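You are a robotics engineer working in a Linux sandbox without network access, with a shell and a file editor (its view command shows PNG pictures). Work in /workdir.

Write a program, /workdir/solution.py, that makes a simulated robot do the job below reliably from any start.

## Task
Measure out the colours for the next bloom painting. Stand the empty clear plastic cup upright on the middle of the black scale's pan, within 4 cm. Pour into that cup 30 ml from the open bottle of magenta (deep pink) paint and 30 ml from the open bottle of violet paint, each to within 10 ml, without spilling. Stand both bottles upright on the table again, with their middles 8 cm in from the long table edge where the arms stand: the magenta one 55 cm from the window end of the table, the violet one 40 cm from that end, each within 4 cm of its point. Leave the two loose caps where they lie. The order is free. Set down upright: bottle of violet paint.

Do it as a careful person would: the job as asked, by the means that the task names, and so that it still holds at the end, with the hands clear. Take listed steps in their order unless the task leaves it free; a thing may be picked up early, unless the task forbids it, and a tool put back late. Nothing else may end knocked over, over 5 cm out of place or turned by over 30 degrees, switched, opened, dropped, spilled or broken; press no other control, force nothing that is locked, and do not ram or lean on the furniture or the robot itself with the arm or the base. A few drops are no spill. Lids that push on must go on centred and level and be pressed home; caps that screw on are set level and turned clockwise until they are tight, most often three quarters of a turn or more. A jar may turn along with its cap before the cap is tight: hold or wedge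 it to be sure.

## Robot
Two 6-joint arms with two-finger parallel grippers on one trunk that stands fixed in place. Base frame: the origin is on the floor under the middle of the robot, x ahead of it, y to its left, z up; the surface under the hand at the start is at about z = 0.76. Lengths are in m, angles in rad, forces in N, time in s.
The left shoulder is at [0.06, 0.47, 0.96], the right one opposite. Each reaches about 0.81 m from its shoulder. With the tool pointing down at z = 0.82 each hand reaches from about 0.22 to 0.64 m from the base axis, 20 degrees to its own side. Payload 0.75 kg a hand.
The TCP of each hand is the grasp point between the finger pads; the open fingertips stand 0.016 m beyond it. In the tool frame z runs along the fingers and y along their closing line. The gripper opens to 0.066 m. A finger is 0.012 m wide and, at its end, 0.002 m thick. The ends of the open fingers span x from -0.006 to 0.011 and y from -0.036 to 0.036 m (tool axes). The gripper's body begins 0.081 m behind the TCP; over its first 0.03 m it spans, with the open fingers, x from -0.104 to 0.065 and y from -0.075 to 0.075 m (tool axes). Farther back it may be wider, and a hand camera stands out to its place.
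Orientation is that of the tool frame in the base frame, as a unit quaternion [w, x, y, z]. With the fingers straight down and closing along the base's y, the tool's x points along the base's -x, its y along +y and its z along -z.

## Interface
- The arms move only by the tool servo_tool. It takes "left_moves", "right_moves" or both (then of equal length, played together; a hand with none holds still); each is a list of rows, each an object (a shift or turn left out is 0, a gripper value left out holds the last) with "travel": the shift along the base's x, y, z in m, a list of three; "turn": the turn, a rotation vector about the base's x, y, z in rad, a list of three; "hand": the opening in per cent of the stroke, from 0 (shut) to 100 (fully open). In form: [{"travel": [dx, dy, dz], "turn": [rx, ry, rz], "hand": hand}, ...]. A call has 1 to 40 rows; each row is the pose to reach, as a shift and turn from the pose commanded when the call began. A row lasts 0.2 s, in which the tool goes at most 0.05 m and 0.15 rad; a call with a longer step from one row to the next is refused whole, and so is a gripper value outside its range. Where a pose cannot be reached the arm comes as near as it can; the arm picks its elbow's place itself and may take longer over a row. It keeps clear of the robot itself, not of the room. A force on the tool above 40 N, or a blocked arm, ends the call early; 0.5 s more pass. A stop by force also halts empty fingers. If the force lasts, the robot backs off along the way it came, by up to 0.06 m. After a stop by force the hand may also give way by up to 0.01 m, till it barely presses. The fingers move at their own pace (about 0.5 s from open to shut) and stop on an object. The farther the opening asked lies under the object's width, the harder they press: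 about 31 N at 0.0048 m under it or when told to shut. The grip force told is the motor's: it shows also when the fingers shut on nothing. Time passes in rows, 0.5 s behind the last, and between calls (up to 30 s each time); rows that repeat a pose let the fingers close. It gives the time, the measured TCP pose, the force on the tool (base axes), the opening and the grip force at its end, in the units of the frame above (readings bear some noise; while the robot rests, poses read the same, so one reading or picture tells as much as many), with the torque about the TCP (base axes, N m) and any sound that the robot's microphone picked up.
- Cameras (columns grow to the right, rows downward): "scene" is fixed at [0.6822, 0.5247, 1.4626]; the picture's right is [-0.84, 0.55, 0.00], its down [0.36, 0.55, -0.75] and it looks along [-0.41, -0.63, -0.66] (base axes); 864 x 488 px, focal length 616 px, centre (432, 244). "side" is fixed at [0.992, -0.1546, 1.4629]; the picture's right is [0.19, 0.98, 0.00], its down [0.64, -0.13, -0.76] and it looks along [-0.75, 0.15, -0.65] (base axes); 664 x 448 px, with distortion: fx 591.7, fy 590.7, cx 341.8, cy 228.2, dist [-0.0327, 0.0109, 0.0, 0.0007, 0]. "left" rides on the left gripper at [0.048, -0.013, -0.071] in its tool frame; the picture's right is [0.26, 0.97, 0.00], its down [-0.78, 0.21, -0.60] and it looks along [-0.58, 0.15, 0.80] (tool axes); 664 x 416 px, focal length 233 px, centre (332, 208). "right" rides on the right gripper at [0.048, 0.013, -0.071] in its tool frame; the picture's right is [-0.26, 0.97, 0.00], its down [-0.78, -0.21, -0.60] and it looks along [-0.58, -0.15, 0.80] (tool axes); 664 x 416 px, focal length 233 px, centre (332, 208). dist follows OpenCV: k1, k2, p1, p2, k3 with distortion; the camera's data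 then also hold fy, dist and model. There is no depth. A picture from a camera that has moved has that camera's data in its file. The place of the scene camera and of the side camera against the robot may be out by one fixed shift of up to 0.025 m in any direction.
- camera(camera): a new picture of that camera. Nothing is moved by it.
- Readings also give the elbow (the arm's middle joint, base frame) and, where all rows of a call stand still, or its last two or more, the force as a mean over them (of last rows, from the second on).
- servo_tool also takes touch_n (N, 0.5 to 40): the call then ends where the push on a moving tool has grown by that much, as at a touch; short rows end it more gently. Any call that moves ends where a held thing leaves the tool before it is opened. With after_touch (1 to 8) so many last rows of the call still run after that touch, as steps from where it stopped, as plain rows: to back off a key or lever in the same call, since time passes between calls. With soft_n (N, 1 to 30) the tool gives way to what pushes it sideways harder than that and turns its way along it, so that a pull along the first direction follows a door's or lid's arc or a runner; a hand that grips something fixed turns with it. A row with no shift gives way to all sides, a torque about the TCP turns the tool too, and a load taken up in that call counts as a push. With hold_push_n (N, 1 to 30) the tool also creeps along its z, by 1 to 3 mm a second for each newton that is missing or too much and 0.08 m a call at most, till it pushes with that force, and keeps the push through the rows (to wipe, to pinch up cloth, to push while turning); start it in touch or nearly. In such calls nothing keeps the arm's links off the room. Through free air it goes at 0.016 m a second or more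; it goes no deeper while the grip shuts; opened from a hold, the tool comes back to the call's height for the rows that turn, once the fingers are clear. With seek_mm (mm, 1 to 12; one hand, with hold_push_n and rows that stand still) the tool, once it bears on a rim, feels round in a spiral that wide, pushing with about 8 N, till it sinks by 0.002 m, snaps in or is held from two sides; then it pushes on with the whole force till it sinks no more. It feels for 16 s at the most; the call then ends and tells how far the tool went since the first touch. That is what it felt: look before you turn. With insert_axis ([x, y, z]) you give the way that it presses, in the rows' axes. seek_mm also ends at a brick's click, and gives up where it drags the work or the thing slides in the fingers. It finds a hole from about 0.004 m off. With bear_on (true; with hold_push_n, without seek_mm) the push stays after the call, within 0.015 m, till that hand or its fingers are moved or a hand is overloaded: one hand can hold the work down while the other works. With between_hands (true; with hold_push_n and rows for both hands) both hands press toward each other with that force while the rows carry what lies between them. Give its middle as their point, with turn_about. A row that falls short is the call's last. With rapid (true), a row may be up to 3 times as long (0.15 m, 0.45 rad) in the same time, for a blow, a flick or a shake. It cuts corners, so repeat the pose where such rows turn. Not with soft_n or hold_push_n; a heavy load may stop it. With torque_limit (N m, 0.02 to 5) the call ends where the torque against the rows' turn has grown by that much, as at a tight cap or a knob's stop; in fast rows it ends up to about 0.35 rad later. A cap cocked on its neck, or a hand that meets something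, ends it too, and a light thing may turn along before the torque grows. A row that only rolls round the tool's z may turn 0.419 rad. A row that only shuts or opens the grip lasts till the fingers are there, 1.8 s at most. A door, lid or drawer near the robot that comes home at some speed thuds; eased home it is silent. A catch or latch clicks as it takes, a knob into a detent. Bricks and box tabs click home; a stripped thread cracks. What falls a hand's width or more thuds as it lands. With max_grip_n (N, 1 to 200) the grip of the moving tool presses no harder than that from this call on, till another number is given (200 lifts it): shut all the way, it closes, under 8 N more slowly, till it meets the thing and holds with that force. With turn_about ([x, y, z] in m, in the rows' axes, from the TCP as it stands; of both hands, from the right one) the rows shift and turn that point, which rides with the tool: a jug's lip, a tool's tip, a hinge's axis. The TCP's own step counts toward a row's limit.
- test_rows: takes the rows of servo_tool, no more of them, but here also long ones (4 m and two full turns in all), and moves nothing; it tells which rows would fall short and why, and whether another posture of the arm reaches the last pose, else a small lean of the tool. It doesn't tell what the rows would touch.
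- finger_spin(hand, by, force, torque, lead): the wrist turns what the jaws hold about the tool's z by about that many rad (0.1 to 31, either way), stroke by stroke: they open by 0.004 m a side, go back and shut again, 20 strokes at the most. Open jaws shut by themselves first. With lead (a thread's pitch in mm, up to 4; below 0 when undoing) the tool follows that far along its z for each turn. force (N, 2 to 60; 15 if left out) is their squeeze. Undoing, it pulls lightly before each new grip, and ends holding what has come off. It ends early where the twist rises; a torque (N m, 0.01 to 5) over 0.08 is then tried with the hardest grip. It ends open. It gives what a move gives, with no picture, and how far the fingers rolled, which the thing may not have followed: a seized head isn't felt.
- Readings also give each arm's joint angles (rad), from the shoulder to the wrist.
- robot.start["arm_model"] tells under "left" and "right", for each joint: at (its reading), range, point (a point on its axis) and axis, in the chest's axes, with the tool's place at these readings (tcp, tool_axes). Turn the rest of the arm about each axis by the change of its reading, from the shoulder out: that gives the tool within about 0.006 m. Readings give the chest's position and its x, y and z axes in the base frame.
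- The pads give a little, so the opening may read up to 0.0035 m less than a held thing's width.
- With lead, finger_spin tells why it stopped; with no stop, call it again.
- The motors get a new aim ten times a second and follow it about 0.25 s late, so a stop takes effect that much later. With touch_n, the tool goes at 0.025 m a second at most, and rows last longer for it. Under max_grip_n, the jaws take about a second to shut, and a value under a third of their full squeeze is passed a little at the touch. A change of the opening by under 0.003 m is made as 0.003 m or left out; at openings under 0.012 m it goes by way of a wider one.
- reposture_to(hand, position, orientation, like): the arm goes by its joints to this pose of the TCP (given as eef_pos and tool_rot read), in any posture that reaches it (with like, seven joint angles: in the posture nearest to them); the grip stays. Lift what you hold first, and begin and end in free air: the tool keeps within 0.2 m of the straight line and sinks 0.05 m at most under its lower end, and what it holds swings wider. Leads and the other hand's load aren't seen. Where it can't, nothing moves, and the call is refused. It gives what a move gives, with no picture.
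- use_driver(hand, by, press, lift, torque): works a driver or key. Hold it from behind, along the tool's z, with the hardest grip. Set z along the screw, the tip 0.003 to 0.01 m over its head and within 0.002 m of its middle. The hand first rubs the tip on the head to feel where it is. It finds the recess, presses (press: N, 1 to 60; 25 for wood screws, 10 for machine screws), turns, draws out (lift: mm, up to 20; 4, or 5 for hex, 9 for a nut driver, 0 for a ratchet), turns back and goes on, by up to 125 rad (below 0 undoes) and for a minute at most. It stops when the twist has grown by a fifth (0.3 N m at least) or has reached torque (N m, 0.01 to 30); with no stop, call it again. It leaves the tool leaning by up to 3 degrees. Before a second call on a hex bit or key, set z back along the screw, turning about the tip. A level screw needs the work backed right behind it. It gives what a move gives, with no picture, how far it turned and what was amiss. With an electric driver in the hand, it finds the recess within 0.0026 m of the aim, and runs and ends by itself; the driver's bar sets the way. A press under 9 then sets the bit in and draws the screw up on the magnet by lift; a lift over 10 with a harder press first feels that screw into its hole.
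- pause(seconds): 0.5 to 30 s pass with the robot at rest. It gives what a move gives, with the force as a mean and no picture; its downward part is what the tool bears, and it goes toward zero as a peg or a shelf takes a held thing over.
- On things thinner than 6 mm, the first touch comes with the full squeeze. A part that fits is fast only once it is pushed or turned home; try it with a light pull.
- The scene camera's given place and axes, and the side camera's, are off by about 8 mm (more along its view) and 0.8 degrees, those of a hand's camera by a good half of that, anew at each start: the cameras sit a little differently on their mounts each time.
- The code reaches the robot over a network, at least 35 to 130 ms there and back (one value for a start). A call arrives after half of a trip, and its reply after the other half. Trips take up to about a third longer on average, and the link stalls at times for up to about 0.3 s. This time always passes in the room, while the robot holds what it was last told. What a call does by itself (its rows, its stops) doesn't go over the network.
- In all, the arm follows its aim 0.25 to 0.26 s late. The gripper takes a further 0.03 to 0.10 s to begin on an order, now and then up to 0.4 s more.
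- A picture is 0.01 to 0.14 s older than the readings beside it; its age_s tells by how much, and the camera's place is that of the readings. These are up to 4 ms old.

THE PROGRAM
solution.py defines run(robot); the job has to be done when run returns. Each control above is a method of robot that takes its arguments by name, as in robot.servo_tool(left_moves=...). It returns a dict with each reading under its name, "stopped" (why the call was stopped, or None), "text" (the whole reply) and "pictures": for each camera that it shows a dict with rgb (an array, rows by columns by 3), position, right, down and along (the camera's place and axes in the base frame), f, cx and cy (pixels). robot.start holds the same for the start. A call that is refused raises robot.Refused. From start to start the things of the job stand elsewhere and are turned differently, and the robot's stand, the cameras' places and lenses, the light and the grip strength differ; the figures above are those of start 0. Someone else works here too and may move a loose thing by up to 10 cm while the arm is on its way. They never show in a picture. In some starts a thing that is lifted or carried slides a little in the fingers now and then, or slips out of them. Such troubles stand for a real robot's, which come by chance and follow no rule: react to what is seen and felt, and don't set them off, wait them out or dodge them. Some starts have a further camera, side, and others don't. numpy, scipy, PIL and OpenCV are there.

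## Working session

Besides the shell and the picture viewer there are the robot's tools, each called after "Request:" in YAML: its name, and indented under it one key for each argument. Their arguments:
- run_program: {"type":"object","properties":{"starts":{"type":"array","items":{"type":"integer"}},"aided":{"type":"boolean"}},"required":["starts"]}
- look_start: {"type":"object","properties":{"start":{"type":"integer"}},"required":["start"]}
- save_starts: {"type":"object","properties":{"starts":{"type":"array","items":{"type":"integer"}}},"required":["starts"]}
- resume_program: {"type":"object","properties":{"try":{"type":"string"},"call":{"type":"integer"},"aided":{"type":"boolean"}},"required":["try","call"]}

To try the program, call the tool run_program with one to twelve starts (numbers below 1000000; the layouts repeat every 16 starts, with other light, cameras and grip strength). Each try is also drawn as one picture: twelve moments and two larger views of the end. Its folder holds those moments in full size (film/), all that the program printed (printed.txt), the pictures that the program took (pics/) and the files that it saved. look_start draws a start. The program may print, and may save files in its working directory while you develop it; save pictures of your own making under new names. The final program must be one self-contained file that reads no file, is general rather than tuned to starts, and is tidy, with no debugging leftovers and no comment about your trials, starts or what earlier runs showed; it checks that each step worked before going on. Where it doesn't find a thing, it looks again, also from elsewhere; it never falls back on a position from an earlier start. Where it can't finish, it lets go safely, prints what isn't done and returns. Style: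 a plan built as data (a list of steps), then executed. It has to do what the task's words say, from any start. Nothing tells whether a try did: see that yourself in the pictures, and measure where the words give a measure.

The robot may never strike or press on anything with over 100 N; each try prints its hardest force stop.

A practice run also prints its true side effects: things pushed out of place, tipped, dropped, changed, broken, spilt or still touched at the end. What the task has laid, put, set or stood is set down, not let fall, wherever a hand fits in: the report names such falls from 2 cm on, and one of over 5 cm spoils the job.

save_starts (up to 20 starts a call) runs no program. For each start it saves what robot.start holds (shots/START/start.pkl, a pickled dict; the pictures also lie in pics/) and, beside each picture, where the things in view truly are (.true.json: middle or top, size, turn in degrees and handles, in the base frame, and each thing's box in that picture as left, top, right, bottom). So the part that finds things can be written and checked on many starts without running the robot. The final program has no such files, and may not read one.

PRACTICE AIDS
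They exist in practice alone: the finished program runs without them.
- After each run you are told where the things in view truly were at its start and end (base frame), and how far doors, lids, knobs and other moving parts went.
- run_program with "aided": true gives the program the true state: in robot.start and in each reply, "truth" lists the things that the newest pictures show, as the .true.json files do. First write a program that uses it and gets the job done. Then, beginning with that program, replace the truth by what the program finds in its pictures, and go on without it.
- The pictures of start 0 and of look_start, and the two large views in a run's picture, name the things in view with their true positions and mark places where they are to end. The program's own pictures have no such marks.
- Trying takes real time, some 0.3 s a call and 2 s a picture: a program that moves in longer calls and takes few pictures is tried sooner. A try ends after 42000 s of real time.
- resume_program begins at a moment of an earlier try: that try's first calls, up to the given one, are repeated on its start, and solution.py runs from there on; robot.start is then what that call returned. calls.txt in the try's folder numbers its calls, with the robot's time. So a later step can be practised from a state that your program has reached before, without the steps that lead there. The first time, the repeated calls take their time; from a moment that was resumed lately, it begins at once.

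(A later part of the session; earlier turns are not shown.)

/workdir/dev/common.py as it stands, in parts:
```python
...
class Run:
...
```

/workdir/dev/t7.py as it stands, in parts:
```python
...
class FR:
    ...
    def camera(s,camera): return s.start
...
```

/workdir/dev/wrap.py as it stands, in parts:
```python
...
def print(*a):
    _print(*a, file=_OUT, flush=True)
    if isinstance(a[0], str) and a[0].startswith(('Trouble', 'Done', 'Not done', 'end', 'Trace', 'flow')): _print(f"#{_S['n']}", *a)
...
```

Request:
run_program:
  starts: [101,102,103,104,105,106,107,108,109,110,111,112]

```text
start 101: the program ran to its end; ended at 252 s after 373 calls; force stops 0; side effects: none; picture: runs/021_start101/film.png
truly, at the start (base frame, m): mixing cup middle [0.502, 0.252, 0.796], turned -78.0 degrees; paint scale pan top [0.466, 0.07, 0.778], turned -90.0 degrees; bottle of magenta paint middle [0.285, 0.171, 0.834], turned 112.0 degrees; front of the table top [0.39, -0.17, 0.76], turned -90.0 degrees; bottle of violet paint middle [0.425, -0.163, 0.834], turned 56.0 degrees; paint scale tare button middle [0.362, 0.015, 0.779], slid to -0.0 (shut 0.0, open 0.002); paint scale middle [0.448, 0.07, 0.769], turned -90.0 degrees; lid middle [0.35, -0.35, 0.769], turned -90.0 degrees; spirit level middle [0.573, -0.31, 0.786], turned -90.0 degrees; lid middle [0.35, 0.4, 0.769], turned -90.0 degrees; sponge middle [0.66, -0.21, 0.776]
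truly, at the end (base frame, m): mixing cup middle [0.464, 0.068, 0.814], turned -85.0 degrees; paint scale pan top [0.466, 0.07, 0.778], turned -90.0 degrees; bottle of magenta paint middle [0.336, -0.092, 0.834], turned 111.0 degrees; front of the table top [0.39, -0.17, 0.76], turned -90.0 degrees; bottle of violet paint middle [0.332, -0.232, 0.834], turned 79.0 degrees; lid middle [0.35, -0.35, 0.769], turned -90.0 degrees; paint scale tare button middle [0.362, 0.015, 0.779], slid to -0.0 (shut 0.0, open 0.002); lid middle [0.35, 0.4, 0.769], turned -90.0 degrees; paint scale middle [0.448, 0.07, 0.769], turned -90.0 degrees; spirit level middle [0.573, -0.31, 0.786], turned -90.0 degrees
truly, parts that move: paint scale tare button slides from 0 (shut) to 2 (open) mm: -0 at the start, -0 to -0 on the way, -0 at the end; paint tray turns from 0 (shut) to 360 (open) degrees: 0 at the start, 0 to 0 on the way, 0 at the end; dial turns from 0 (shut) to 355 (open) degrees: 0 at the start, 0 to 0 on the way, 0 at the end; medium pump slides from 0 (shut) to 13 (open) mm: -0 at the start, -0 to -0 on the way, -0 at the end; gas knob of the torch turns from 0 (shut) to 90 (open) degrees: 0 at the start, 0 to 0 on the way, 0 at the end; blower switch slides from 0 (shut) to 14 (open) mm: 0 at the start, 0 to 0 on the way, 0 at the end
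#373 Done: 34 g of violet, 34 g of magenta in the cup.
#373 end #373 t=251 cpu=22

start 102: the program ran to its end; ended at 511 s after 539 calls; force stops 0; side effects: magenta bottle tipped; spilled 6 ml or g; something was spilt; picture: runs/021_start102/film.png
truly, at the start (base frame, m): mixing cup middle [0.411, 0.298, 0.796], turned -91.0 degrees; paint scale pan top [0.428, 0.101, 0.778], turned -90.0 degrees; bottle of magenta paint middle [0.302, 0.279, 0.834], turned -96.0 degrees; front of the table top [0.39, -0.17, 0.76], turned -90.0 degrees; bottle of violet paint middle [0.468, -0.217, 0.834], turned -86.0 degrees; paint scale tare button middle [0.324, 0.046, 0.779], slid to -0.0 (shut 0.0, open 0.002); paint scale middle [0.41, 0.101, 0.769], turned -90.0 degrees; lid middle [0.35, 0.4, 0.769], turned -90.0 degrees; spirit level middle [0.535, -0.279, 0.786], turned -90.0 degrees; lid middle [0.35, -0.35, 0.769], turned -90.0 degrees; sponge middle [0.66, -0.21, 0.776]
truly, at the end (base frame, m): mixing cup middle [0.429, 0.095, 0.814], turned -111.0 degrees; paint scale pan top [0.428, 0.101, 0.778], turned -90.0 degrees; bottle of magenta paint middle [0.342, -0.138, 0.786], turned 168.0 degrees; front of the table top [0.39, -0.17, 0.76], turned -90.0 degrees; bottle of violet paint middle [0.334, -0.239, 0.834], turned -55.0 degrees; lid middle [0.35, -0.35, 0.769], turned -90.0 degrees; paint scale tare button middle [0.324, 0.046, 0.779], slid to -0.0 (shut 0.0, open 0.002); paint scale middle [0.41, 0.101, 0.769], turned -90.0 degrees; lid middle [0.35, 0.4, 0.769], turned -90.0 degrees; spirit level middle [0.535, -0.279, 0.786], turned -90.0 degrees
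truly, parts that move: paint scale tare button slides from 0 (shut) to 2 (open) mm: -0 at the start, -0 to -0 on the way, -0 at the end; paint tray turns from 0 (shut) to 360 (open) degrees: 0 at the start, 0 to 0 on the way, 0 at the end; dial turns from 0 (shut) to 355 (open) degrees: 0 at the start, 0 to 0 on the way, 0 at the end; medium pump slides from 0 (shut) to 13 (open) mm: -0 at the start, -0 to -0 on the way, -0 at the end; blower switch slides from 0 (shut) to 14 (open) mm: 0 at the start, 0 to 0 on the way, 0 at the end; gas knob of the torch turns from 0 (shut) to 90 (open) degrees: 0 at the start, 0 to 0 on the way, 0 at the end
#249 Trouble: cannot see the bottle over the cup on the pan.
#308 Trouble: the magenta has slid in the fingers.
#355 Trouble: cannot see the magenta.
#375 Trouble: cannot see the magenta.
#395 Trouble: cannot see the magenta.
#415 Trouble: cannot see the magenta.
#435 Trouble: cannot see the magenta.
#455 Trouble: cannot see the magenta.
#475 Trouble: cannot see the magenta.
#495 Trouble: cannot see the magenta.
#515 Trouble: cannot see the magenta.
#535 Trouble: cannot see the magenta.
#539 Not done: pick the magenta, pour the magenta, place the magenta
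#539 end #539 t=511 cpu=87

start 103: the program ran to its end; ended at 246 s after 432 calls; force stops 0; side effects: none; picture: runs/021_start103/film.png
truly, at the start (base frame, m): mixing cup middle [0.513, 0.265, 0.796], turned -173.0 degrees; paint scale pan top [0.428, 0.127, 0.778], turned -90.0 degrees; bottle of magenta paint middle [0.445, 0.38, 0.834], turned 115.0 degrees; front of the table top [0.39, -0.17, 0.76], turned -90.0 degrees; bottle of violet paint middle [0.413, -0.137, 0.834], turned -178.0 degrees; paint scale tare button middle [0.324, 0.072, 0.779], slid to -0.0 (shut 0.0, open 0.002); paint scale middle [0.41, 0.127, 0.769], turned -90.0 degrees; lid middle [0.35, 0.4, 0.769], turned -90.0 degrees; spirit level middle [0.535, -0.253, 0.786], turned -90.0 degrees; lid middle [0.35, -0.35, 0.769], turned -90.0 degrees; sponge middle [0.66, -0.21, 0.776]
truly, at the end (base frame, m): mixing cup middle [0.424, 0.127, 0.814], turned 178.0 degrees; paint scale pan top [0.428, 0.127, 0.778], turned -90.0 degrees; bottle of magenta paint middle [0.333, -0.089, 0.834], turned 73.0 degrees; front of the table top [0.39, -0.17, 0.76], turned -90.0 degrees; bottle of violet paint middle [0.331, -0.234, 0.834], turned 70.0 degrees; paint scale tare button middle [0.324, 0.072, 0.779], slid to -0.0 (shut 0.0, open 0.002); paint scale middle [0.41, 0.127, 0.769], turned -90.0 degrees; lid middle [0.35, -0.35, 0.769], turned -90.0 degrees; lid middle [0.35, 0.4, 0.769], turned -90.0 degrees; spirit level middle [0.535, -0.253, 0.786], turned -90.0 degrees
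truly, parts that move: paint scale tare button slides from 0 (shut) to 2 (open) mm: -0 at the start, -0 to -0 on the way, -0 at the end; paint tray turns from 0 (shut) to 360 (open) degrees: 0 at the start, 0 to 0 on the way, 0 at the end; dial turns from 0 (shut) to 355 (open) degrees: 0 at the start, 0 to 0 on the way, 0 at the end; medium pump slides from 0 (shut) to 13 (open) mm: -0 at the start, -0 to -0 on the way, -0 at the end; blower switch slides from 0 (shut) to 14 (open) mm: 0 at the start, 0 to 0 on the way, 0 at the end
#432 Done: 34 g of violet, 34 g of magenta in the cup.
#432 end #432 t=246 cpu=23

start 104: the program ran to its end; ended at 247 s after 370 calls; force stops 0; side effects: none; picture: runs/021_start104/film.png
truly, at the start (base frame, m): mixing cup middle [0.515, 0.292, 0.796], turned -6.0 degrees; paint scale pan top [0.428, 0.113, 0.778], turned -90.0 degrees; bottle of magenta paint middle [0.289, 0.314, 0.834], turned 158.0 degrees; front of the table top [0.39, -0.17, 0.76], turned -90.0 degrees; bottle of violet paint middle [0.455, -0.126, 0.834], turned -8.0 degrees; paint scale tare button middle [0.324, 0.058, 0.779], slid to -0.0 (shut 0.0, open 0.002); paint scale middle [0.41, 0.113, 0.769], turned -90.0 degrees; lid middle [0.35, 0.4, 0.769], turned -90.0 degrees; spirit level middle [0.535, -0.267, 0.786], turned -90.0 degrees; lid middle [0.35, -0.35, 0.769], turned -90.0 degrees; sponge middle [0.66, -0.21, 0.776]
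truly, at the end (base frame, m): mixing cup middle [0.434, 0.104, 0.814], turned -21.0 degrees; paint scale pan top [0.428, 0.113, 0.778], turned -90.0 degrees; bottle of magenta paint middle [0.331, -0.093, 0.834], turned 124.0 degrees; front of the table top [0.39, -0.17, 0.76], turned -90.0 degrees; bottle of violet paint middle [0.334, -0.239, 0.834], turned -116.0 degrees; paint scale tare button middle [0.324, 0.058, 0.779], slid to -0.0 (shut 0.0, open 0.002); paint scale middle [0.41, 0.113, 0.769], turned -90.0 degrees; lid middle [0.35, -0.35, 0.769], turned -90.0 degrees; lid middle [0.35, 0.4, 0.769], turned -90.0 degrees; spirit level middle [0.535, -0.267, 0.786], turned -90.0 degrees
truly, parts that move: paint scale tare button slides from 0 (shut) to 2 (open) mm: -0 at the start, -0 to -0 on the way, -0 at the end; paint tray turns from 0 (shut) to 360 (open) degrees: 0 at the start, 0 to 0 on the way, 0 at the end; dial turns from 0 (shut) to 355 (open) degrees: 0 at the start, 0 to 0 on the way, 0 at the end; blower switch slides from 0 (shut) to 14 (open) mm: 0 at the start, 0 to 0 on the way, 0 at the end; medium pump slides from 0 (shut) to 13 (open) mm: -0 at the start, -0 to -0 on the way, -0 at the end; gas knob of the torch turns from 0 (shut) to 90 (open) degrees: 0 at the start, 0 to 0 on the way, 0 at the end
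#370 Done: 34 g of violet, 34 g of magenta in the cup.
#370 end #370 t=246 cpu=23

start 105: the program ran to its end; ended at 235 s after 363 calls; force stops 0; side effects: none; picture: runs/021_start105/film.png
truly, at the start (base frame, m): mixing cup middle [0.494, 0.313, 0.796], turned 14.0 degrees; paint scale pan top [0.428, 0.11, 0.778], turned -90.0 degrees; bottle of magenta paint middle [0.352, 0.32, 0.834], turned 96.0 degrees; front of the table top [0.39, -0.17, 0.76], turned -90.0 degrees; bottle of violet paint middle [0.45, -0.166, 0.834], turned 128.0 degrees; paint scale middle [0.41, 0.11, 0.769], turned -90.0 degrees; paint scale tare button middle [0.324, 0.055, 0.779], slid to -0.0 (shut 0.0, open 0.002); lid middle [0.35, 0.4, 0.769], turned -90.0 degrees; spirit level middle [0.535, -0.27, 0.786], turned -90.0 degrees; lid middle [0.35, -0.35, 0.769], turned -90.0 degrees; sponge middle [0.66, -0.21, 0.776]
truly, at the end (base frame, m): mixing cup middle [0.427, 0.11, 0.814], turned -2.0 degrees; paint scale pan top [0.428, 0.11, 0.778], turned -90.0 degrees; bottle of magenta paint middle [0.337, -0.094, 0.834], turned 66.0 degrees; front of the table top [0.39, -0.17, 0.76], turned -90.0 degrees; bottle of violet paint middle [0.338, -0.24, 0.834], turned 84.0 degrees; paint scale tare button middle [0.324, 0.055, 0.779], slid to -0.0 (shut 0.0, open 0.002); lid middle [0.35, -0.35, 0.769], turned -90.0 degrees; paint scale middle [0.41, 0.11, 0.769], turned -90.0 degrees; lid middle [0.35, 0.4, 0.769], turned -90.0 degrees; spirit level middle [0.535, -0.27, 0.786], turned -90.0 degrees
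truly, parts that move: paint scale tare button slides from 0 (shut) to 2 (open) mm: -0 at the start, -0 to -0 on the way, -0 at the end; paint tray turns from 0 (shut) to 360 (open) degrees: 0 at the start, 0 to 0 on the way, 0 at the end; medium pump slides from 0 (shut) to 13 (open) mm: -0 at the start, -0 to -0 on the way, -0 at the end; dial turns from 0 (shut) to 355 (open) degrees: 0 at the start, 0 to 0 on the way, 0 at the end; blower switch slides from 0 (shut) to 14 (open) mm: 0 at the start, 0 to 0 on the way, 0 at the end
#363 Done: 35 g of violet, 32 g of magenta in the cup.
#363 end #363 t=235 cpu=23

start 106: the program ran to its end; ended at 272 s after 392 calls; force stops 0; side effects: none; picture: runs/021_start106/film.png
truly, at the start (base frame, m): mixing cup middle [0.483, 0.334, 0.796], turned 27.0 degrees; paint scale pan top [0.428, 0.106, 0.778], turned -90.0 degrees; bottle of magenta paint middle [0.292, 0.341, 0.834], turned 175.0 degrees; front of the table top [0.39, -0.17, 0.76], turned -90.0 degrees; bottle of violet paint middle [0.442, -0.101, 0.834], turned 152.0 degrees; paint scale tare button middle [0.324, 0.051, 0.779], slid to -0.0 (shut 0.0, open 0.002); lid middle [0.35, 0.4, 0.769], turned -90.0 degrees; paint scale middle [0.41, 0.106, 0.769], turned -90.0 degrees; lid middle [0.35, -0.35, 0.769], turned -90.0 degrees
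truly, at the end (base frame, m): mixing cup middle [0.424, 0.112, 0.814], turned -11.0 degrees; paint scale pan top [0.428, 0.106, 0.778], turned -90.0 degrees; bottle of magenta paint middle [0.331, -0.079, 0.834], turned 169.0 degrees; front of the table top [0.39, -0.17, 0.76], turned -90.0 degrees; bottle of violet paint middle [0.336, -0.227, 0.834], turned 174.0 degrees; paint scale tare button middle [0.324, 0.051, 0.779], slid to -0.0 (shut 0.0, open 0.002); lid middle [0.35, -0.35, 0.769], turned -90.0 degrees; paint scale middle [0.41, 0.106, 0.769], turned -90.0 degrees; lid middle [0.35, 0.4, 0.769], turned -90.0 degrees; spirit level middle [0.535, -0.274, 0.786], turned -90.0 degrees
truly, parts that move: paint scale tare button slides from 0 (shut) to 2 (open) mm: -0 at the start, -0 to -0 on the way, -0 at the end; paint tray turns from 0 (shut) to 360 (open) degrees: 0 at the start, 0 to 0 on the way, 0 at the end; dial turns from 0 (shut) to 355 (open) degrees: 0 at the start, 0 to 0 on the way, 0 at the end; blower switch slides from 0 (shut) to 14 (open) mm: 0 at the start, 0 to 0 on the way, 0 at the end; medium pump slides from 0 (shut) to 13 (open) mm: -0 at the start, -0 to -0 on the way, -0 at the end
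#392 Done: 33 g of violet, 48 g of magenta in the cup.
#392 end #392 t=272 cpu=23

start 107: the program ran to its end; ended at 253 s after 400 calls; force stops 0; side effects: none; picture: runs/021_start107/film.png
truly, at the start (base frame, m): mixing cup middle [0.525, 0.343, 0.796], turned 1.0 degrees; paint scale pan top [0.428, 0.114, 0.778], turned -90.0 degrees; bottle of magenta paint middle [0.386, 0.324, 0.834], turned 101.0 degrees; front of the table top [0.39, -0.17, 0.76], turned -90.0 degrees; bottle of violet paint middle [0.444, -0.192, 0.834], turned -162.0 degrees; paint scale tare button middle [0.324, 0.059, 0.779], slid to -0.0 (shut 0.0, open 0.002); paint scale middle [0.41, 0.114, 0.769], turned -90.0 degrees; spirit level middle [0.535, -0.266, 0.786], turned -90.0 degrees; lid middle [0.35, -0.35, 0.769], turned -90.0 degrees; sponge middle [0.66, -0.21, 0.776]; lid middle [0.35, 0.4, 0.769], turned -90.0 degrees
truly, at the end (base frame, m): mixing cup middle [0.425, 0.112, 0.814], turned -34.0 degrees; paint scale pan top [0.428, 0.114, 0.778], turned -90.0 degrees; bottle of magenta paint middle [0.335, -0.094, 0.834], turned 69.0 degrees; front of the table top [0.39, -0.17, 0.76], turned -90.0 degrees; bottle of violet paint middle [0.336, -0.241, 0.834], turned 93.0 degrees; paint scale tare button middle [0.324, 0.059, 0.779], slid to -0.0 (shut 0.0, open 0.002); paint scale middle [0.41, 0.114, 0.769], turned -90.0 degrees; lid middle [0.35, -0.35, 0.769], turned -90.0 degrees; lid middle [0.35, 0.4, 0.769], turned -90.0 degrees; spirit level middle [0.535, -0.266, 0.786], turned -90.0 degrees
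truly, parts that move: paint scale tare button slides from 0 (shut) to 2 (open) mm: -0 at the start, -0 to -0 on the way, -0 at the end; paint tray turns from 0 (shut) to 360 (open) degrees: 0 at the start, 0 to 0 on the way, 0 at the end; medium pump slides from 0 (shut) to 13 (open) mm: -0 at the start, -0 to -0 on the way, -0 at the end; dial turns from 0 (shut) to 355 (open) degrees: 0 at the start, 0 to 0 on the way, 0 at the end; blower switch slides from 0 (shut) to 14 (open) mm: 0 at the start, 0 to 0 on the way, 0 at the end
#400 Done: 33 g of violet, 33 g of magenta in the cup.
#400 end #400 t=253 cpu=22

start 108: the program ran to its end; ended at 251 s after 345 calls; force stops 0; side effects: none; picture: runs/021_start108/film.png
truly, at the start (base frame, m): mixing cup middle [0.484, 0.293, 0.796], turned 99.0 degrees; paint scale pan top [0.463, 0.07, 0.778], turned -90.0 degrees; bottle of magenta paint middle [0.379, 0.228, 0.834], turned -146.0 degrees; front of the table top [0.39, -0.17, 0.76], turned -90.0 degrees; bottle of violet paint middle [0.443, -0.103, 0.834], turned 66.0 degrees; lid middle [0.35, 0.4, 0.769], turned -90.0 degrees; paint scale tare button middle [0.359, 0.015, 0.779], slid to -0.0 (shut 0.0, open 0.002); paint scale middle [0.445, 0.07, 0.769], turned -90.0 degrees; lid middle [0.35, -0.35, 0.769], turned -90.0 degrees
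truly, at the end (base frame, m): mixing cup middle [0.464, 0.072, 0.814], turned 77.0 degrees; paint scale pan top [0.463, 0.07, 0.778], turned -90.0 degrees; bottle of magenta paint middle [0.331, -0.096, 0.834], turned -159.0 degrees; front of the table top [0.39, -0.17, 0.76], turned -90.0 degrees; bottle of violet paint middle [0.333, -0.239, 0.834], turned 81.0 degrees; lid middle [0.35, -0.35, 0.769], turned -90.0 degrees; lid middle [0.35, 0.4, 0.769], turned -90.0 degrees; paint scale tare button middle [0.359, 0.015, 0.779], slid to -0.0 (shut 0.0, open 0.002); paint scale middle [0.445, 0.07, 0.769], turned -90.0 degrees; spirit level middle [0.57, -0.31, 0.786], turned -90.0 degrees
truly, parts that move: paint scale tare button slides from 0 (shut) to 2 (open) mm: -0 at the start, -0 to -0 on the way, -0 at the end; paint tray turns from 0 (shut) to 360 (open) degrees: 0 at the start, 0 to 0 on the way, 0 at the end; dial turns from 0 (shut) to 355 (open) degrees: 0 at the start, 0 to 0 on the way, 0 at the end; blower switch slides from 0 (shut) to 14 (open) mm: 0 at the start, 0 to 0 on the way, 0 at the end; medium pump slides from 0 (shut) to 13 (open) mm: -0 at the start, -0 to -0 on the way, -0 at the end; gas knob of the torch turns from 0 (shut) to 90 (open) degrees: 0 at the start, 0 to 0 on the way, 0 at the end; igniter of the torch slides from 0 (shut) to 4 (open) mm: -0 at the start, -0 to -0 on the way, -0 at the end
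#345 Done: 35 g of violet, 34 g of magenta in the cup.
#345 end #345 t=251 cpu=21

start 109: the program ran to its end; ended at 255 s after 346 calls; force stops 0; side effects: none; picture: runs/021_start109/film.png
truly, at the start (base frame, m): mixing cup middle [0.458, 0.366, 0.796], turned -82.0 degrees; paint scale pan top [0.386, 0.07, 0.778], turned -90.0 degrees; bottle of magenta paint middle [0.338, 0.257, 0.834], turned -94.0 degrees; front of the table top [0.39, -0.17, 0.76], turned -90.0 degrees; bottle of violet paint middle [0.384, -0.167, 0.834], turned -37.0 degrees; paint scale tare button middle [0.282, 0.015, 0.779], slid to -0.0 (shut 0.0, open 0.002); paint scale middle [0.368, 0.07, 0.769], turned -90.0 degrees; spirit level middle [0.493, -0.31, 0.786], turned -90.0 degrees; lid middle [0.35, -0.35, 0.769], turned -90.0 degrees; lid middle [0.35, 0.4, 0.769], turned -90.0 degrees; sponge middle [0.66, -0.21, 0.776]
truly, at the end (base frame, m): mixing cup middle [0.385, 0.076, 0.814], turned -117.0 degrees; paint scale pan top [0.386, 0.07, 0.778], turned -90.0 degrees; bottle of magenta paint middle [0.335, -0.086, 0.834], turned 175.0 degrees; front of the table top [0.39, -0.17, 0.76], turned -90.0 degrees; bottle of violet paint middle [0.333, -0.231, 0.834], turned -29.0 degrees; lid middle [0.35, -0.35, 0.769], turned -90.0 degrees; paint scale middle [0.368, 0.07, 0.769], turned -90.0 degrees; paint scale tare button middle [0.282, 0.015, 0.779], slid to -0.0 (shut 0.0, open 0.002); lid middle [0.35, 0.4, 0.769], turned -90.0 degrees; spirit level middle [0.493, -0.31, 0.786], turned -90.0 degrees
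truly, parts that move: paint scale tare button slides from 0 (shut) to 2 (open) mm: -0 at the start, -0 to -0 on the way, -0 at the end; paint tray turns from 0 (shut) to 360 (open) degrees: 0 at the start, 0 to 0 on the way, 0 at the end; dial turns from 0 (shut) to 355 (open) degrees: 0 at the start, 0 to 0 on the way, 0 at the end; medium pump slides from 0 (shut) to 13 (open) mm: -0 at the start, -0 to -0 on the way, -0 at the end; blower switch slides from 0 (shut) to 14 (open) mm: 0 at the start, 0 to 0 on the way, 0 at the end
#346 Done: 34 g of violet, 33 g of magenta in the cup.
#346 end #346 t=254 cpu=22

start 110: the program ran to its end; ended at 238 s after 372 calls; force stops 0; side effects: none; picture: runs/021_start110/film.png
truly, at the start (base frame, m): mixing cup middle [0.487, 0.401, 0.796], turned -36.0 degrees; paint scale pan top [0.428, 0.103, 0.778], turned -90.0 degrees; bottle of magenta paint middle [0.482, 0.271, 0.834], turned -119.0 degrees; front of the table top [0.39, -0.17, 0.76], turned -90.0 degrees; bottle of violet paint middle [0.397, -0.176, 0.834], turned 68.0 degrees; paint scale tare button middle [0.324, 0.048, 0.779], slid to -0.0 (shut 0.0, open 0.002); paint scale middle [0.41, 0.103, 0.769], turned -90.0 degrees; lid middle [0.35, 0.4, 0.769], turned -90.0 degrees
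truly, at the end (base frame, m): mixing cup middle [0.424, 0.1, 0.814], turned -73.0 degrees; paint scale pan top [0.428, 0.103, 0.778], turned -90.0 degrees; bottle of magenta paint middle [0.336, -0.09, 0.834], turned -148.0 degrees; front of the table top [0.39, -0.17, 0.76], turned -90.0 degrees; bottle of violet paint middle [0.34, -0.234, 0.834], turned 83.0 degrees; lid middle [0.35, -0.35, 0.769], turned -90.0 degrees; lid middle [0.35, 0.4, 0.769], turned -90.0 degrees; spirit level middle [0.535, -0.277, 0.786], turned -90.0 degrees; paint scale middle [0.41, 0.103, 0.769], turned -90.0 degrees; paint scale tare button middle [0.324, 0.048, 0.779], slid to -0.0 (shut 0.0, open 0.002)
truly, parts that move: paint scale tare button slides from 0 (shut) to 2 (open) mm: -0 at the start, -0 to -0 on the way, -0 at the end; paint tray turns from 0 (shut) to 360 (open) degrees: 0 at the start, 0 to 0 on the way, 0 at the end; medium pump slides from 0 (shut) to 13 (open) mm: -0 at the start, -0 to -0 on the way, -0 at the end; blower switch slides from 0 (shut) to 14 (open) mm: 0 at the start, 0 to 0 on the way, 0 at the end; dial turns from 0 (shut) to 355 (open) degrees: 0 at the start, 0 to 0 on the way, 0 at the end
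#19 Trouble: the cup is not where it was.
#372 Done: 36 g of violet, 33 g of magenta in the cup.
#372 end #372 t=238 cpu=24

start 111: the program ran to its end; ended at 312 s after 486 calls; force stops 0; side effects: none; picture: runs/021_start111/film.png
truly, at the start (base frame, m): mixing cup middle [0.471, 0.309, 0.796], turned 33.0 degrees; paint scale pan top [0.428, 0.038, 0.778], turned -90.0 degrees; bottle of magenta paint middle [0.367, 0.274, 0.834], turned -71.0 degrees; front of the table top [0.39, -0.17, 0.76], turned -90.0 degrees; bottle of violet paint middle [0.366, -0.165, 0.834], turned 174.0 degrees; paint scale tare button middle [0.324, -0.017, 0.779], slid to -0.0 (shut 0.0, open 0.002); lid middle [0.35, 0.4, 0.769], turned -90.0 degrees; paint scale middle [0.41, 0.038, 0.769], turned -90.0 degrees; lid middle [0.35, -0.35, 0.769], turned -90.0 degrees; spirit level middle [0.535, -0.342, 0.786], turned -90.0 degrees; sponge middle [0.66, -0.21, 0.776]
truly, at the end (base frame, m): mixing cup middle [0.431, 0.041, 0.814], turned -2.0 degrees; paint scale pan top [0.428, 0.038, 0.778], turned -90.0 degrees; bottle of magenta paint middle [0.334, -0.101, 0.834], turned -131.0 degrees; front of the table top [0.39, -0.17, 0.76], turned -90.0 degrees; bottle of violet paint middle [0.337, -0.239, 0.834], turned -177.0 degrees; lid middle [0.35, -0.35, 0.769], turned -90.0 degrees; lid middle [0.35, 0.4, 0.769], turned -90.0 degrees; spirit level middle [0.535, -0.342, 0.786], turned -90.0 degrees; paint scale tare button middle [0.324, -0.017, 0.779], slid to -0.0 (shut 0.0, open 0.002); paint scale middle [0.41, 0.038, 0.769], turned -90.0 degrees
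truly, parts that move: paint scale tare button slides from 0 (shut) to 2 (open) mm: -0 at the start, -0 to -0 on the way, -0 at the end; paint tray turns from 0 (shut) to 360 (open) degrees: 0 at the start, 0 to 0 on the way, 0 at the end; dial turns from 0 (shut) to 355 (open) degrees: 0 at the start, 0 to 0 on the way, 0 at the end; medium pump slides from 0 (shut) to 13 (open) mm: -0 at the start, -0 to -0 on the way, -0 at the end; gas knob of the torch turns from 0 (shut) to 90 (open) degrees: 0 at the start, 0 to 0 on the way, 0 at the end; igniter of the torch slides from 0 (shut) to 4 (open) mm: -0 at the start, -0 to -0 on the way, -0 at the end
#277 Trouble: the magenta has slid in the fingers.
#486 Done: 34 g of violet, 35 g of magenta in the cup.
#486 end #486 t=311 cpu=26

start 112: the program ran to its end; ended at 234 s after 404 calls; force stops 0; side effects: none; picture: runs/021_start112/film.png
truly, at the start (base frame, m): mixing cup middle [0.525, 0.169, 0.796], turned 78.0 degrees; paint scale pan top [0.37, 0.07, 0.778], turned -90.0 degrees; bottle of magenta paint middle [0.292, 0.25, 0.834], turned -90.0 degrees; front of the table top [0.39, -0.17, 0.76], turned -90.0 degrees; bottle of violet paint middle [0.381, -0.213, 0.834], turned -14.0 degrees; paint scale middle [0.352, 0.07, 0.769], turned -90.0 degrees; paint scale tare button middle [0.266, 0.015, 0.779], slid to -0.0 (shut 0.0, open 0.002); lid middle [0.35, 0.4, 0.769], turned -90.0 degrees; lid middle [0.35, -0.35, 0.769], turned -90.0 degrees; spirit level middle [0.477, -0.31, 0.786], turned -90.0 degrees
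truly, at the end (base frame, m): mixing cup middle [0.377, 0.07, 0.814], turned 72.0 degrees; paint scale pan top [0.37, 0.07, 0.778], turned -90.0 degrees; bottle of magenta paint middle [0.34, -0.09, 0.834], turned -59.0 degrees; front of the table top [0.39, -0.17, 0.76], turned -90.0 degrees; bottle of violet paint middle [0.335, -0.236, 0.834], turned 1.0 degrees; paint scale middle [0.352, 0.07, 0.769], turned -90.0 degrees; lid middle [0.35, -0.35, 0.769], turned -90.0 degrees; paint scale tare button middle [0.266, 0.015, 0.779], slid to -0.0 (shut 0.0, open 0.002); lid middle [0.35, 0.4, 0.769], turned -90.0 degrees; spirit level middle [0.477, -0.31, 0.786], turned -90.0 degrees
truly, parts that move: paint scale tare button slides from 0 (shut) to 2 (open) mm: -0 at the start, -0 to -0 on the way, -0 at the end; dial turns from 0 (shut) to 355 (open) degrees: 0 at the start, 0 to 0 on the way, 0 at the end; medium pump slides from 0 (shut) to 13 (open) mm: -0 at the start, -0 to -0 on the way, -0 at the end; blower switch slides from 0 (shut) to 14 (open) mm: 0 at the start, 0 to 0 on the way, 0 at the end; paint tray turns from 0 (shut) to 360 (open) degrees: 0 at the start, 0 to 0 on the way, 0 at the end
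#404 Done: 34 g of violet, 35 g of magenta in the cup.
#404 end #404 t=234 cpu=23
```

```bash
cd /workdir; awk '/pick magenta/{f=1} f' runs/021_start102/dev.txt | cut -c1-190 | head -62; echo; grep -A3 -B8 "weights" runs/021_start106/dev.txt | tail -14 | cut -c1-400
```

```text
#213 t=149 pick magenta
  #217 loc scale [0.409 0.096 0.769] t0; violet [ 0.336 -0.242  0.834] t0; magenta [0.299 0.274 0.834] t0; cup [0.429 0.092 0.814] t0 
  #225 ahead left magenta (array([ 31,  -8, 137]), 'magenta [0.293 0.256 0.857] t6')
  #226 reach miss [-1  0 -1] 0.6
  #227 ahead left magenta (array([ 64,   5, 100]), 'magenta [0.294 0.259 0.855] t8')
  #228 reach miss [0 0 0] 0.4
  #229 ahead left magenta (array([67,  0, 68]), 'magenta [0.293 0.264 0.853] t6')
  #230 reach miss [1 0 1] 0.2
  #231 fingers magenta 0.51 [ 1  0 -2] 0 open 0.0657 None None
  #233 fingers magenta 0.33 [ 1  4 -2] -1 open 0.0466 None None
  #235 fingers magenta 0.38 [ 3  4 -1] 0 open 0.0466 None None
#235 t=178 pour magenta
  #238 loc scale [0.406 0.097 0.769] t0; violet [ 0.332 -0.241  0.834] t0; cup [0.425 0.093 0.814] t0 
  #242 loc scale [0.408 0.097 0.769] t0; violet [ 0.334 -0.241  0.834] t0; cup [0.428 0.093 0.814] t0 
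  #243 fingers magenta 0.38 [ 3  4 -1] 0 open 0.0466 None None
  #245 fingers magenta 0.28 [-4  3 -1] -9 open 0.0466 None None
  #248 loc scale [0.408 0.096 0.769] t0; cup [0.428 0.091 0.814] t0 UNSEEN ['magenta']
Trouble: cannot see the bottle over the cup on the pan.
  #254 loc scale [0.408 0.095 0.769] t0; violet [ 0.334 -0.242  0.834] t0; cup [0.427 0.092 0.814] t0 
  #257 fingers magenta 0.47 [ 5  4 -2] 0 open 0.0466 None None
  #260 loc scale [0.412 0.092 0.769] t0; magenta [ 0.364 -0.093  0.921] t10 
  #261 reach miss [ 0 -1  4] 0.4
  #262 fingers magenta 0.34 [ 0  4 -1] -3 open 0.0466 None None
  #265 loc scale [0.411 0.092 0.769] t0; magenta [ 0.333 -0.094  0.859] t2 
  #271 touched 0.025 None
#274 t=217 survey None
  #281 loc scale [0.408 0.095 0.769] t0; magenta [ 0.33  -0.093  0.834] t0; violet [ 0.334 -0.242  0.834] t0; cup [0.428 0.092 0.814] t0 
#281 t=224 pick magenta
  #285 loc scale [0.408 0.095 0.769] t0; violet [ 0.334 -0.242  0.834] t0; magenta [ 0.331 -0.093  0.834] t0; cup [0.428 0.092 0.814] t0 
  #289 ahead left magenta (array([ 52, -30, 121]), 'magenta [ 0.307 -0.097  0.848] t4')
  #290 reach miss [-1  0 -1] 0.1
  #291 ahead left magenta (array([69, -2, 98]), 'magenta [ 0.306 -0.093  0.842] t5')
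  #292 reach miss [0 1 0] 0.1
  #293 ahead left magenta (array([63,  1, 78]), 'magenta [ 0.307 -0.092  0.841] t5')
  #294 reach miss [1 0 2] 0.5
  #295 fingers magenta 0.48 [-4  3  1] 0 open 0.0655 None None
  #297 fingers magenta 0.46 [-5  3  1] 0 open 0.0496 None None
  #299 fingers magenta 0.59 [-5  4  2] 0 open 0.0496 None None
#299 t=243 pour magenta
  #302 loc scale [0.408 0.095 0.769] t0; violet [ 0.334 -0.242  0.834] t0; cup [0.427 0.092 0.814] t0 
  #307 loc scale [0.408 0.094 0.769] t0; violet [ 0.334 -0.242  0.834] t0; cup [0.428 0.092 0.814] t0 
  #308 fingers magenta 0.47 [21  4  7] 1 open 0.0483 None None
Trouble: the magenta has slid in the fingers.
  #313 loc scale [0.408 0.095 0.769] t0; violet [ 0.334 -0.242  0.834] t0; cup [0.427 0.092 0.814] t0 
  #317 fingers magenta 0.27 [5 4 5] 2 open 0.047 None None
  #320 loc scale [0.414 0.09  0.769] t0; magenta [ 0.337 -0.102  0.922] t8 
  #323 reach miss [0 0 1] 0.2
  #324 fingers magenta 0.27 [5 4 4] 1 open 0.047 None None
  #327 loc scale [0.413 0.091 0.769] t0 UNSEEN ['magenta']
  #328 reach miss [0 0 3] 0.6
  #329 fingers magenta 0.27 [4 4 4] 1 open 0.047 None None
  #332 loc scale [0.413 0.092 0.769] t0 UNSEEN ['magenta']
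  #333 touched 0.032 None
#336 t=280 survey None
  #343 loc scale [0.409 0.096 0.769] t0; violet [ 0.334 -0.242  0.834] t0; cup [0.428 0.092 0.814] t0 UNSEEN ['magenta']
  #349 loc scale [0.409 0.093 0.769] t0; violet [ 0.334 -0.242  0.834] t0; cup [0.428 0.091 0.814] t0 UNSEEN ['magenta']
  #355 loc scale [0.409 0.094 0.769] t0; violet [ 0.334 -0.242  0.834] t0; cup [0.428 0.091 0.814] t0 UNSEEN ['magenta']
Trouble: cannot see the magenta.
#357 t=304 survey None
  #363 loc scale [0.41  0.093 0.769] t0; violet [ 0.335 -0.243  0.834] t0; cup [0.428 0.091 0.814] t0 UNSEEN ['magenta']
  #369 loc scale [0.409 0.094 0.769] t0; violet [ 0.334 -0.242  0.834] t0; cup [0.428 0.091 0.814] t0 UNSEEN ['magenta']
  #375 loc scale [0.408 0.096 0.769] t0; violet [ 0.334 -0.242  0.834] t0; cup [0.428 0.092 0.814] t0 UNSEEN ['magenta']

  #213 fingers magenta 0.46 [-5  2  0] 0 open 0.048 None None
  #216 loc scale [0.408 0.115 0.769] t0; cup [0.423 0.118 0.814] t0; magenta [0.489 0.069 0.927] t44 
  #217 reach miss [ 0  0 -2] 0.3
  #218 fingers magenta 0.46 [ 0  2 -1] 0 open 0.048 None None
  #221 loc scale [0.408 0.115 0.769] t0; cup [0.425 0.118 0.814] t0; magenta [0.478 0.064 0.91 ] t66 
  #227 steady 40 (0.9148538112640381, 0.8813766241073608)
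  weights scene [27]40 [26]43 44 45 45 46 47 47 48 48 49 49 50 50 51 52 52 52 53 53 54 54 55 55 56 56 56 57 57 57 58 58 58 59 59 59 80
  #296 steady 61 (0.9004274606704712, 0.8997139930725098)
  weights scene [41]61 [40]81
  #312 steady 61 (0.9013460874557495, 0.8997960090637207)
  weights scene [25]61 [23]84
  #364 steady 88 (0.8726211190223694, 0.8723869323730469)
#365 t=244 place magenta
  #368 loc scale [0.408 0.114 0.769] t0; violet [ 0.334 -0.227  0.834] t0; cup [0.423 0.117 0.814] t0 
```

View /workdir/runs/021_start102/film.png

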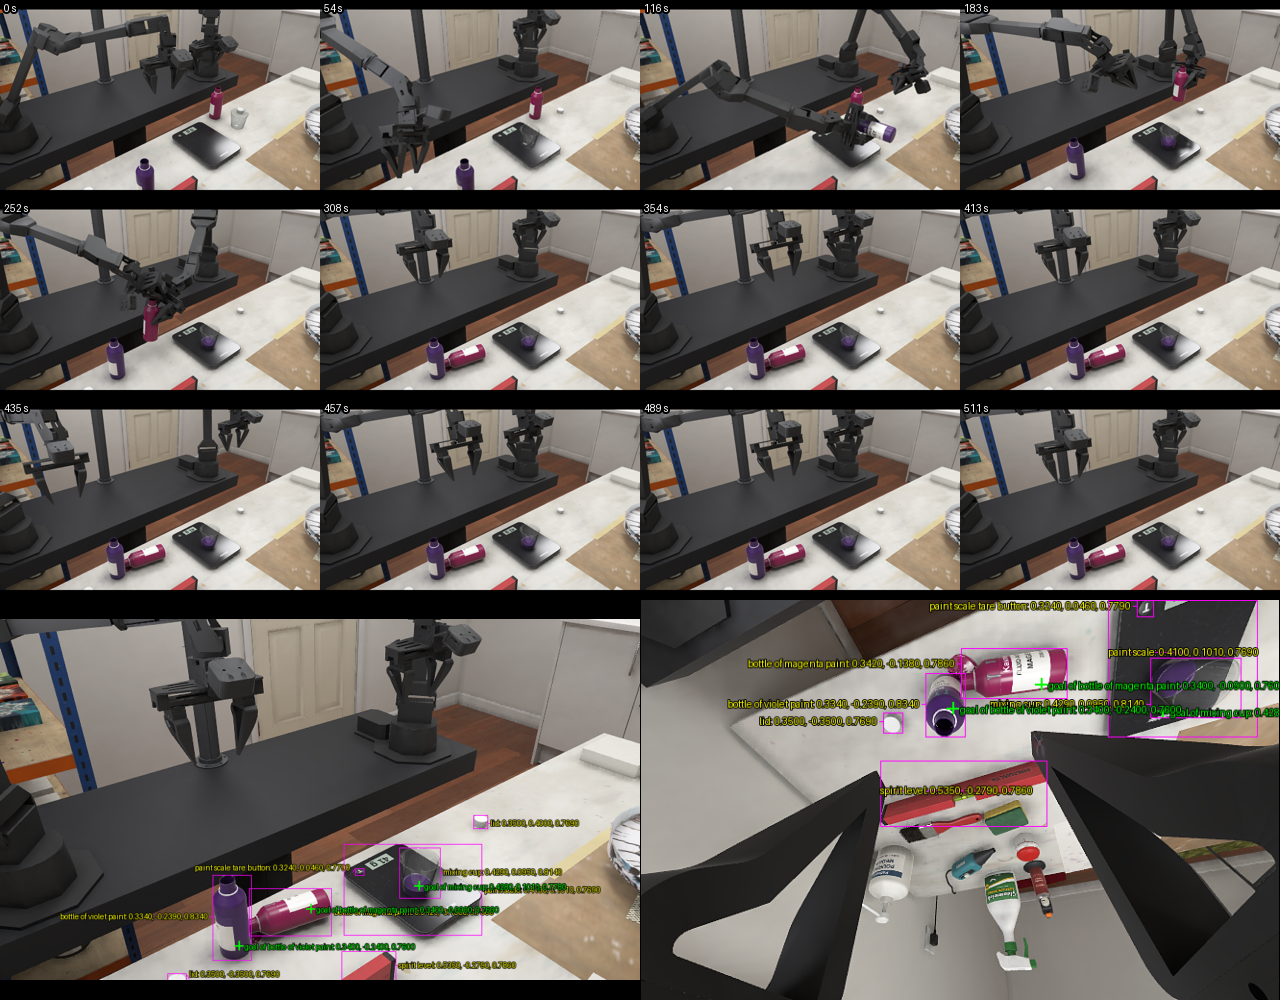

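```bash
cd /workdir && export OMP_NUM_THREADS=1 OPENBLAS_NUM_THREADS=1 && cat dev/show.py dev/mont.py; python3 - <<'EOF'
exec(open('/workdir/dev/common.py').read())
r=Run('21:102')
print({n:os.path.basename(f) for n,f in r.file.items() if 228<n<250 or 294<n<336})
for n in range(294,336):
    p=r.reply.get(n)
    if p and 'left_opening' in p: print(n,p['time_s'],p['left_eef_pos'],p['left_opening'],p['left_force'],p['left_grip_force'],p['right_eef_pos'])
EOF
```

```text
# python3 dev/show.py run n n n ...  -> dev/m1.png
exec(open('/workdir/dev/common.py').read())
r=Run(sys.argv[1]); ns=[min(r.file,key=lambda k:abs(k-int(n)+.1)) for n in sys.argv[2:]]
mont([r.file[n] for n in ns],3 if len(ns)>4 else 2,'/workdir/dev/m1.png',560 if len(ns)>4 else 700,[f'{n}' for n in ns])
import cv2,sys,numpy as np
def mont(files,cols,out,w=640,labels=None):
    ims=[]
    for k,f in enumerate(files):
        im=cv2.imread(f) if isinstance(f,str) else f
        if im is None: im=np.zeros((360,640,3),np.uint8)
        im=cv2.resize(im,(w,int(w*im.shape[0]/im.shape[1])),interpolation=cv2.INTER_AREA if im.shape[1]>w else cv2.INTER_CUBIC)
        t=labels[k] if labels else (f[-28:] if isinstance(f,str) else str(k))
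        cv2.putText(im,t,(4,14),0,0.45,(0,0,0),3);cv2.putText(im,t,(4,14),0,0.45,(0,255,255),1)
        ims.append(im)
    h=max(i.shape[0] for i in ims)
    ims=[np.pad(i,((0,h-i.shape[0]),(0,0),(0,0))) for i in ims]
    while len(ims)%cols: ims.append(np.zeros_like(ims[0]))
    cv2.imwrite(out,np.vstack([np.hstack(ims[r:r+cols]) for r in range(0,len(ims),cols)]))
if __name__=='__main__':
    mont(sys.argv[4:],int(sys.argv[2]),sys.argv[1],int(sys.argv[3]))
{229: '248_left.png', 231: '250_left.png', 233: '252_left.png', 235: '255_left.png', 236: '256_scene.png', 237: '257_side.png', 238: '258_right.png', 240: '260_scene.png', 241: '261_side.png', 242: '262_right.png', 243: '263_left.png', 245: '265_left.png', 246: '266_scene.png', 247: '267_side.png', 248: '268_right.png', 295: '317_left.png', 297: '319_left.png', 299: '321_left.png', 300: '322_scene.png', 301: '323_side.png', 302: '324_right.png', 305: '327_scene.png', 306: '328_side.png', 307: '329_right.png', 308: '330_left.png', 311: '333_scene.png', 312: '334_side.png', 313: '335_right.png', 317: '339_left.png', 318: '340_scene.png', 319: '341_side.png', 320: '342_right.png', 324: '346_left.png', 325: '347_scene.png', 326: '348_side.png', 327: '349_right.png', 329: '351_left.png', 330: '352_scene.png', 331: '353_side.png', 332: '354_right.png'}
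294 238.6 [0.3072, -0.0918, 0.8383] 0.0655 [-7.1, 12.9, 6.4] 0.1 [0.2967, -0.3433, 1.0821]
296 240.2 [0.3075, -0.0923, 0.8381] 0.0496 [-7.1, 13.8, 7.0] 22.2 [0.2967, -0.3433, 1.0821]
298 242.8 [0.3047, -0.0925, 0.9234] 0.0496 [1.1, -0.4, -11.3] 21.8 [0.2967, -0.3433, 1.0822]
303 247.8 [0.3057, -0.0933, 0.927] 0.0496 [1.8, -2.6, -10.4] 22.0 [0.2646, -0.2504, 1.3994]
304 251.9 [0.3, -0.0947, 0.9267] 0.0483 [0.9, -5.0, -11.8] 19.3 [0.3335, -0.0547, 0.9901]
309 253.7 [0.2997, -0.0947, 0.9259] 0.0483 [0.7, -4.9, -11.4] 19.4 [0.3334, -0.0546, 0.9892]
310 255.4 [0.2967, -0.0915, 0.9192] 0.0483 [2.1, -2.4, -24.1] 18.5 [0.332, -0.0552, 0.982]
314 259.5 [0.3001, -0.0952, 0.9541] 0.047 [-0.7, 0.5, -6.7] 21.6 [0.4197, -0.2197, 1.2167]
315 262.3 [0.3002, -0.0957, 0.9552] 0.047 [0.3, -1.5, -6.0] 21.4 [0.3404, -0.1297, 1.0911]
316 264.0 [0.3289, -0.0917, 0.9518] 0.047 [-13.0, 14.3, 0.6] 21.0 [0.3403, -0.1294, 1.0914]
321 266.8 [0.3288, -0.0819, 0.9012] 0.047 [0.7, -2.3, 3.3] 21.2 [0.3403, -0.1291, 1.0919]
322 268.2 [0.3272, -0.0823, 0.8977] 0.047 [2.5, -1.6, 3.8] 21.4 [0.3403, -0.1289, 1.0919]
323 269.7 [0.3263, -0.0817, 0.8939] 0.047 [-5.1, 7.5, 3.8] 21.7 [0.3403, -0.1288, 1.092]
328 272.2 [0.328, -0.0879, 0.8647] 0.047 [-8.2, 14.0, 3.9] 21.2 [0.3403, -0.1286, 1.092]
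333 274.7 [0.3288, -0.0908, 0.856] 0.0468 [-8.6, 11.0, 8.7] 21.2 [0.3404, -0.1285, 1.0919]
334 276.1 [0.3276, -0.0898, 0.8501] 0.0659 [-10.8, 11.8, 5.5] 0.1 [0.3403, -0.1284, 1.0918]
335 278.6 [0.3389, -0.0016, 0.884] 0.0659 [10.4, -12.5, -8.8] 0.0 [0.3403, -0.1283, 1.0918]
```

```bash
cd /workdir && export OMP_NUM_THREADS=1 OPENBLAS_NUM_THREADS=1 && python3 dev/show.py 21:102 231 233 246 299 306 308 317 331 330
```

```text
(no output)
```

View /workdir/dev/m1.png

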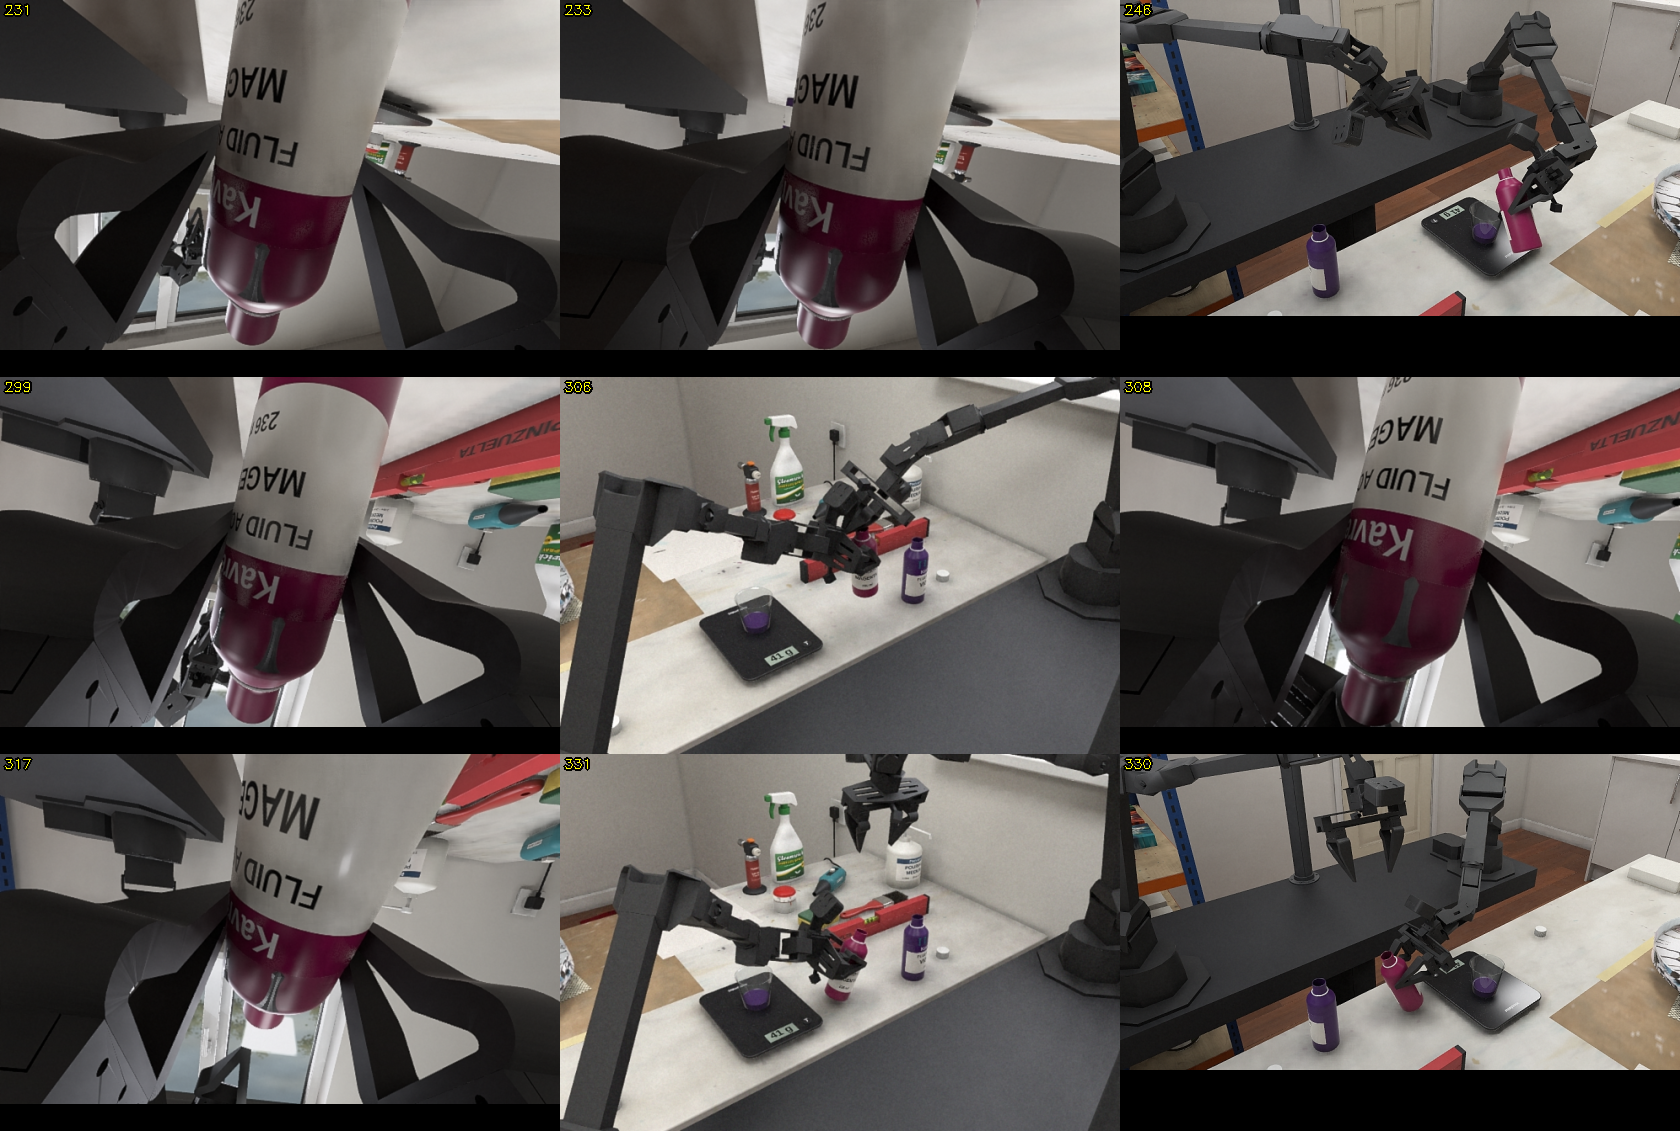

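```bash
cd /workdir && cat > solution.py <<'EOF'
def run(robot):
    for c in ("scene", "side", "left"):
        r = robot.camera(camera=c)
        for t in r["truth"]:
            if "magenta" in t["name"]: print(c, t)
    r = robot.pause(seconds=0.5); print(r["left_eef_pos"], r["left_tool_rot"], r["left_opening"], r["left_grip_force"])
EOF
echo ok
```

```text
ok
```

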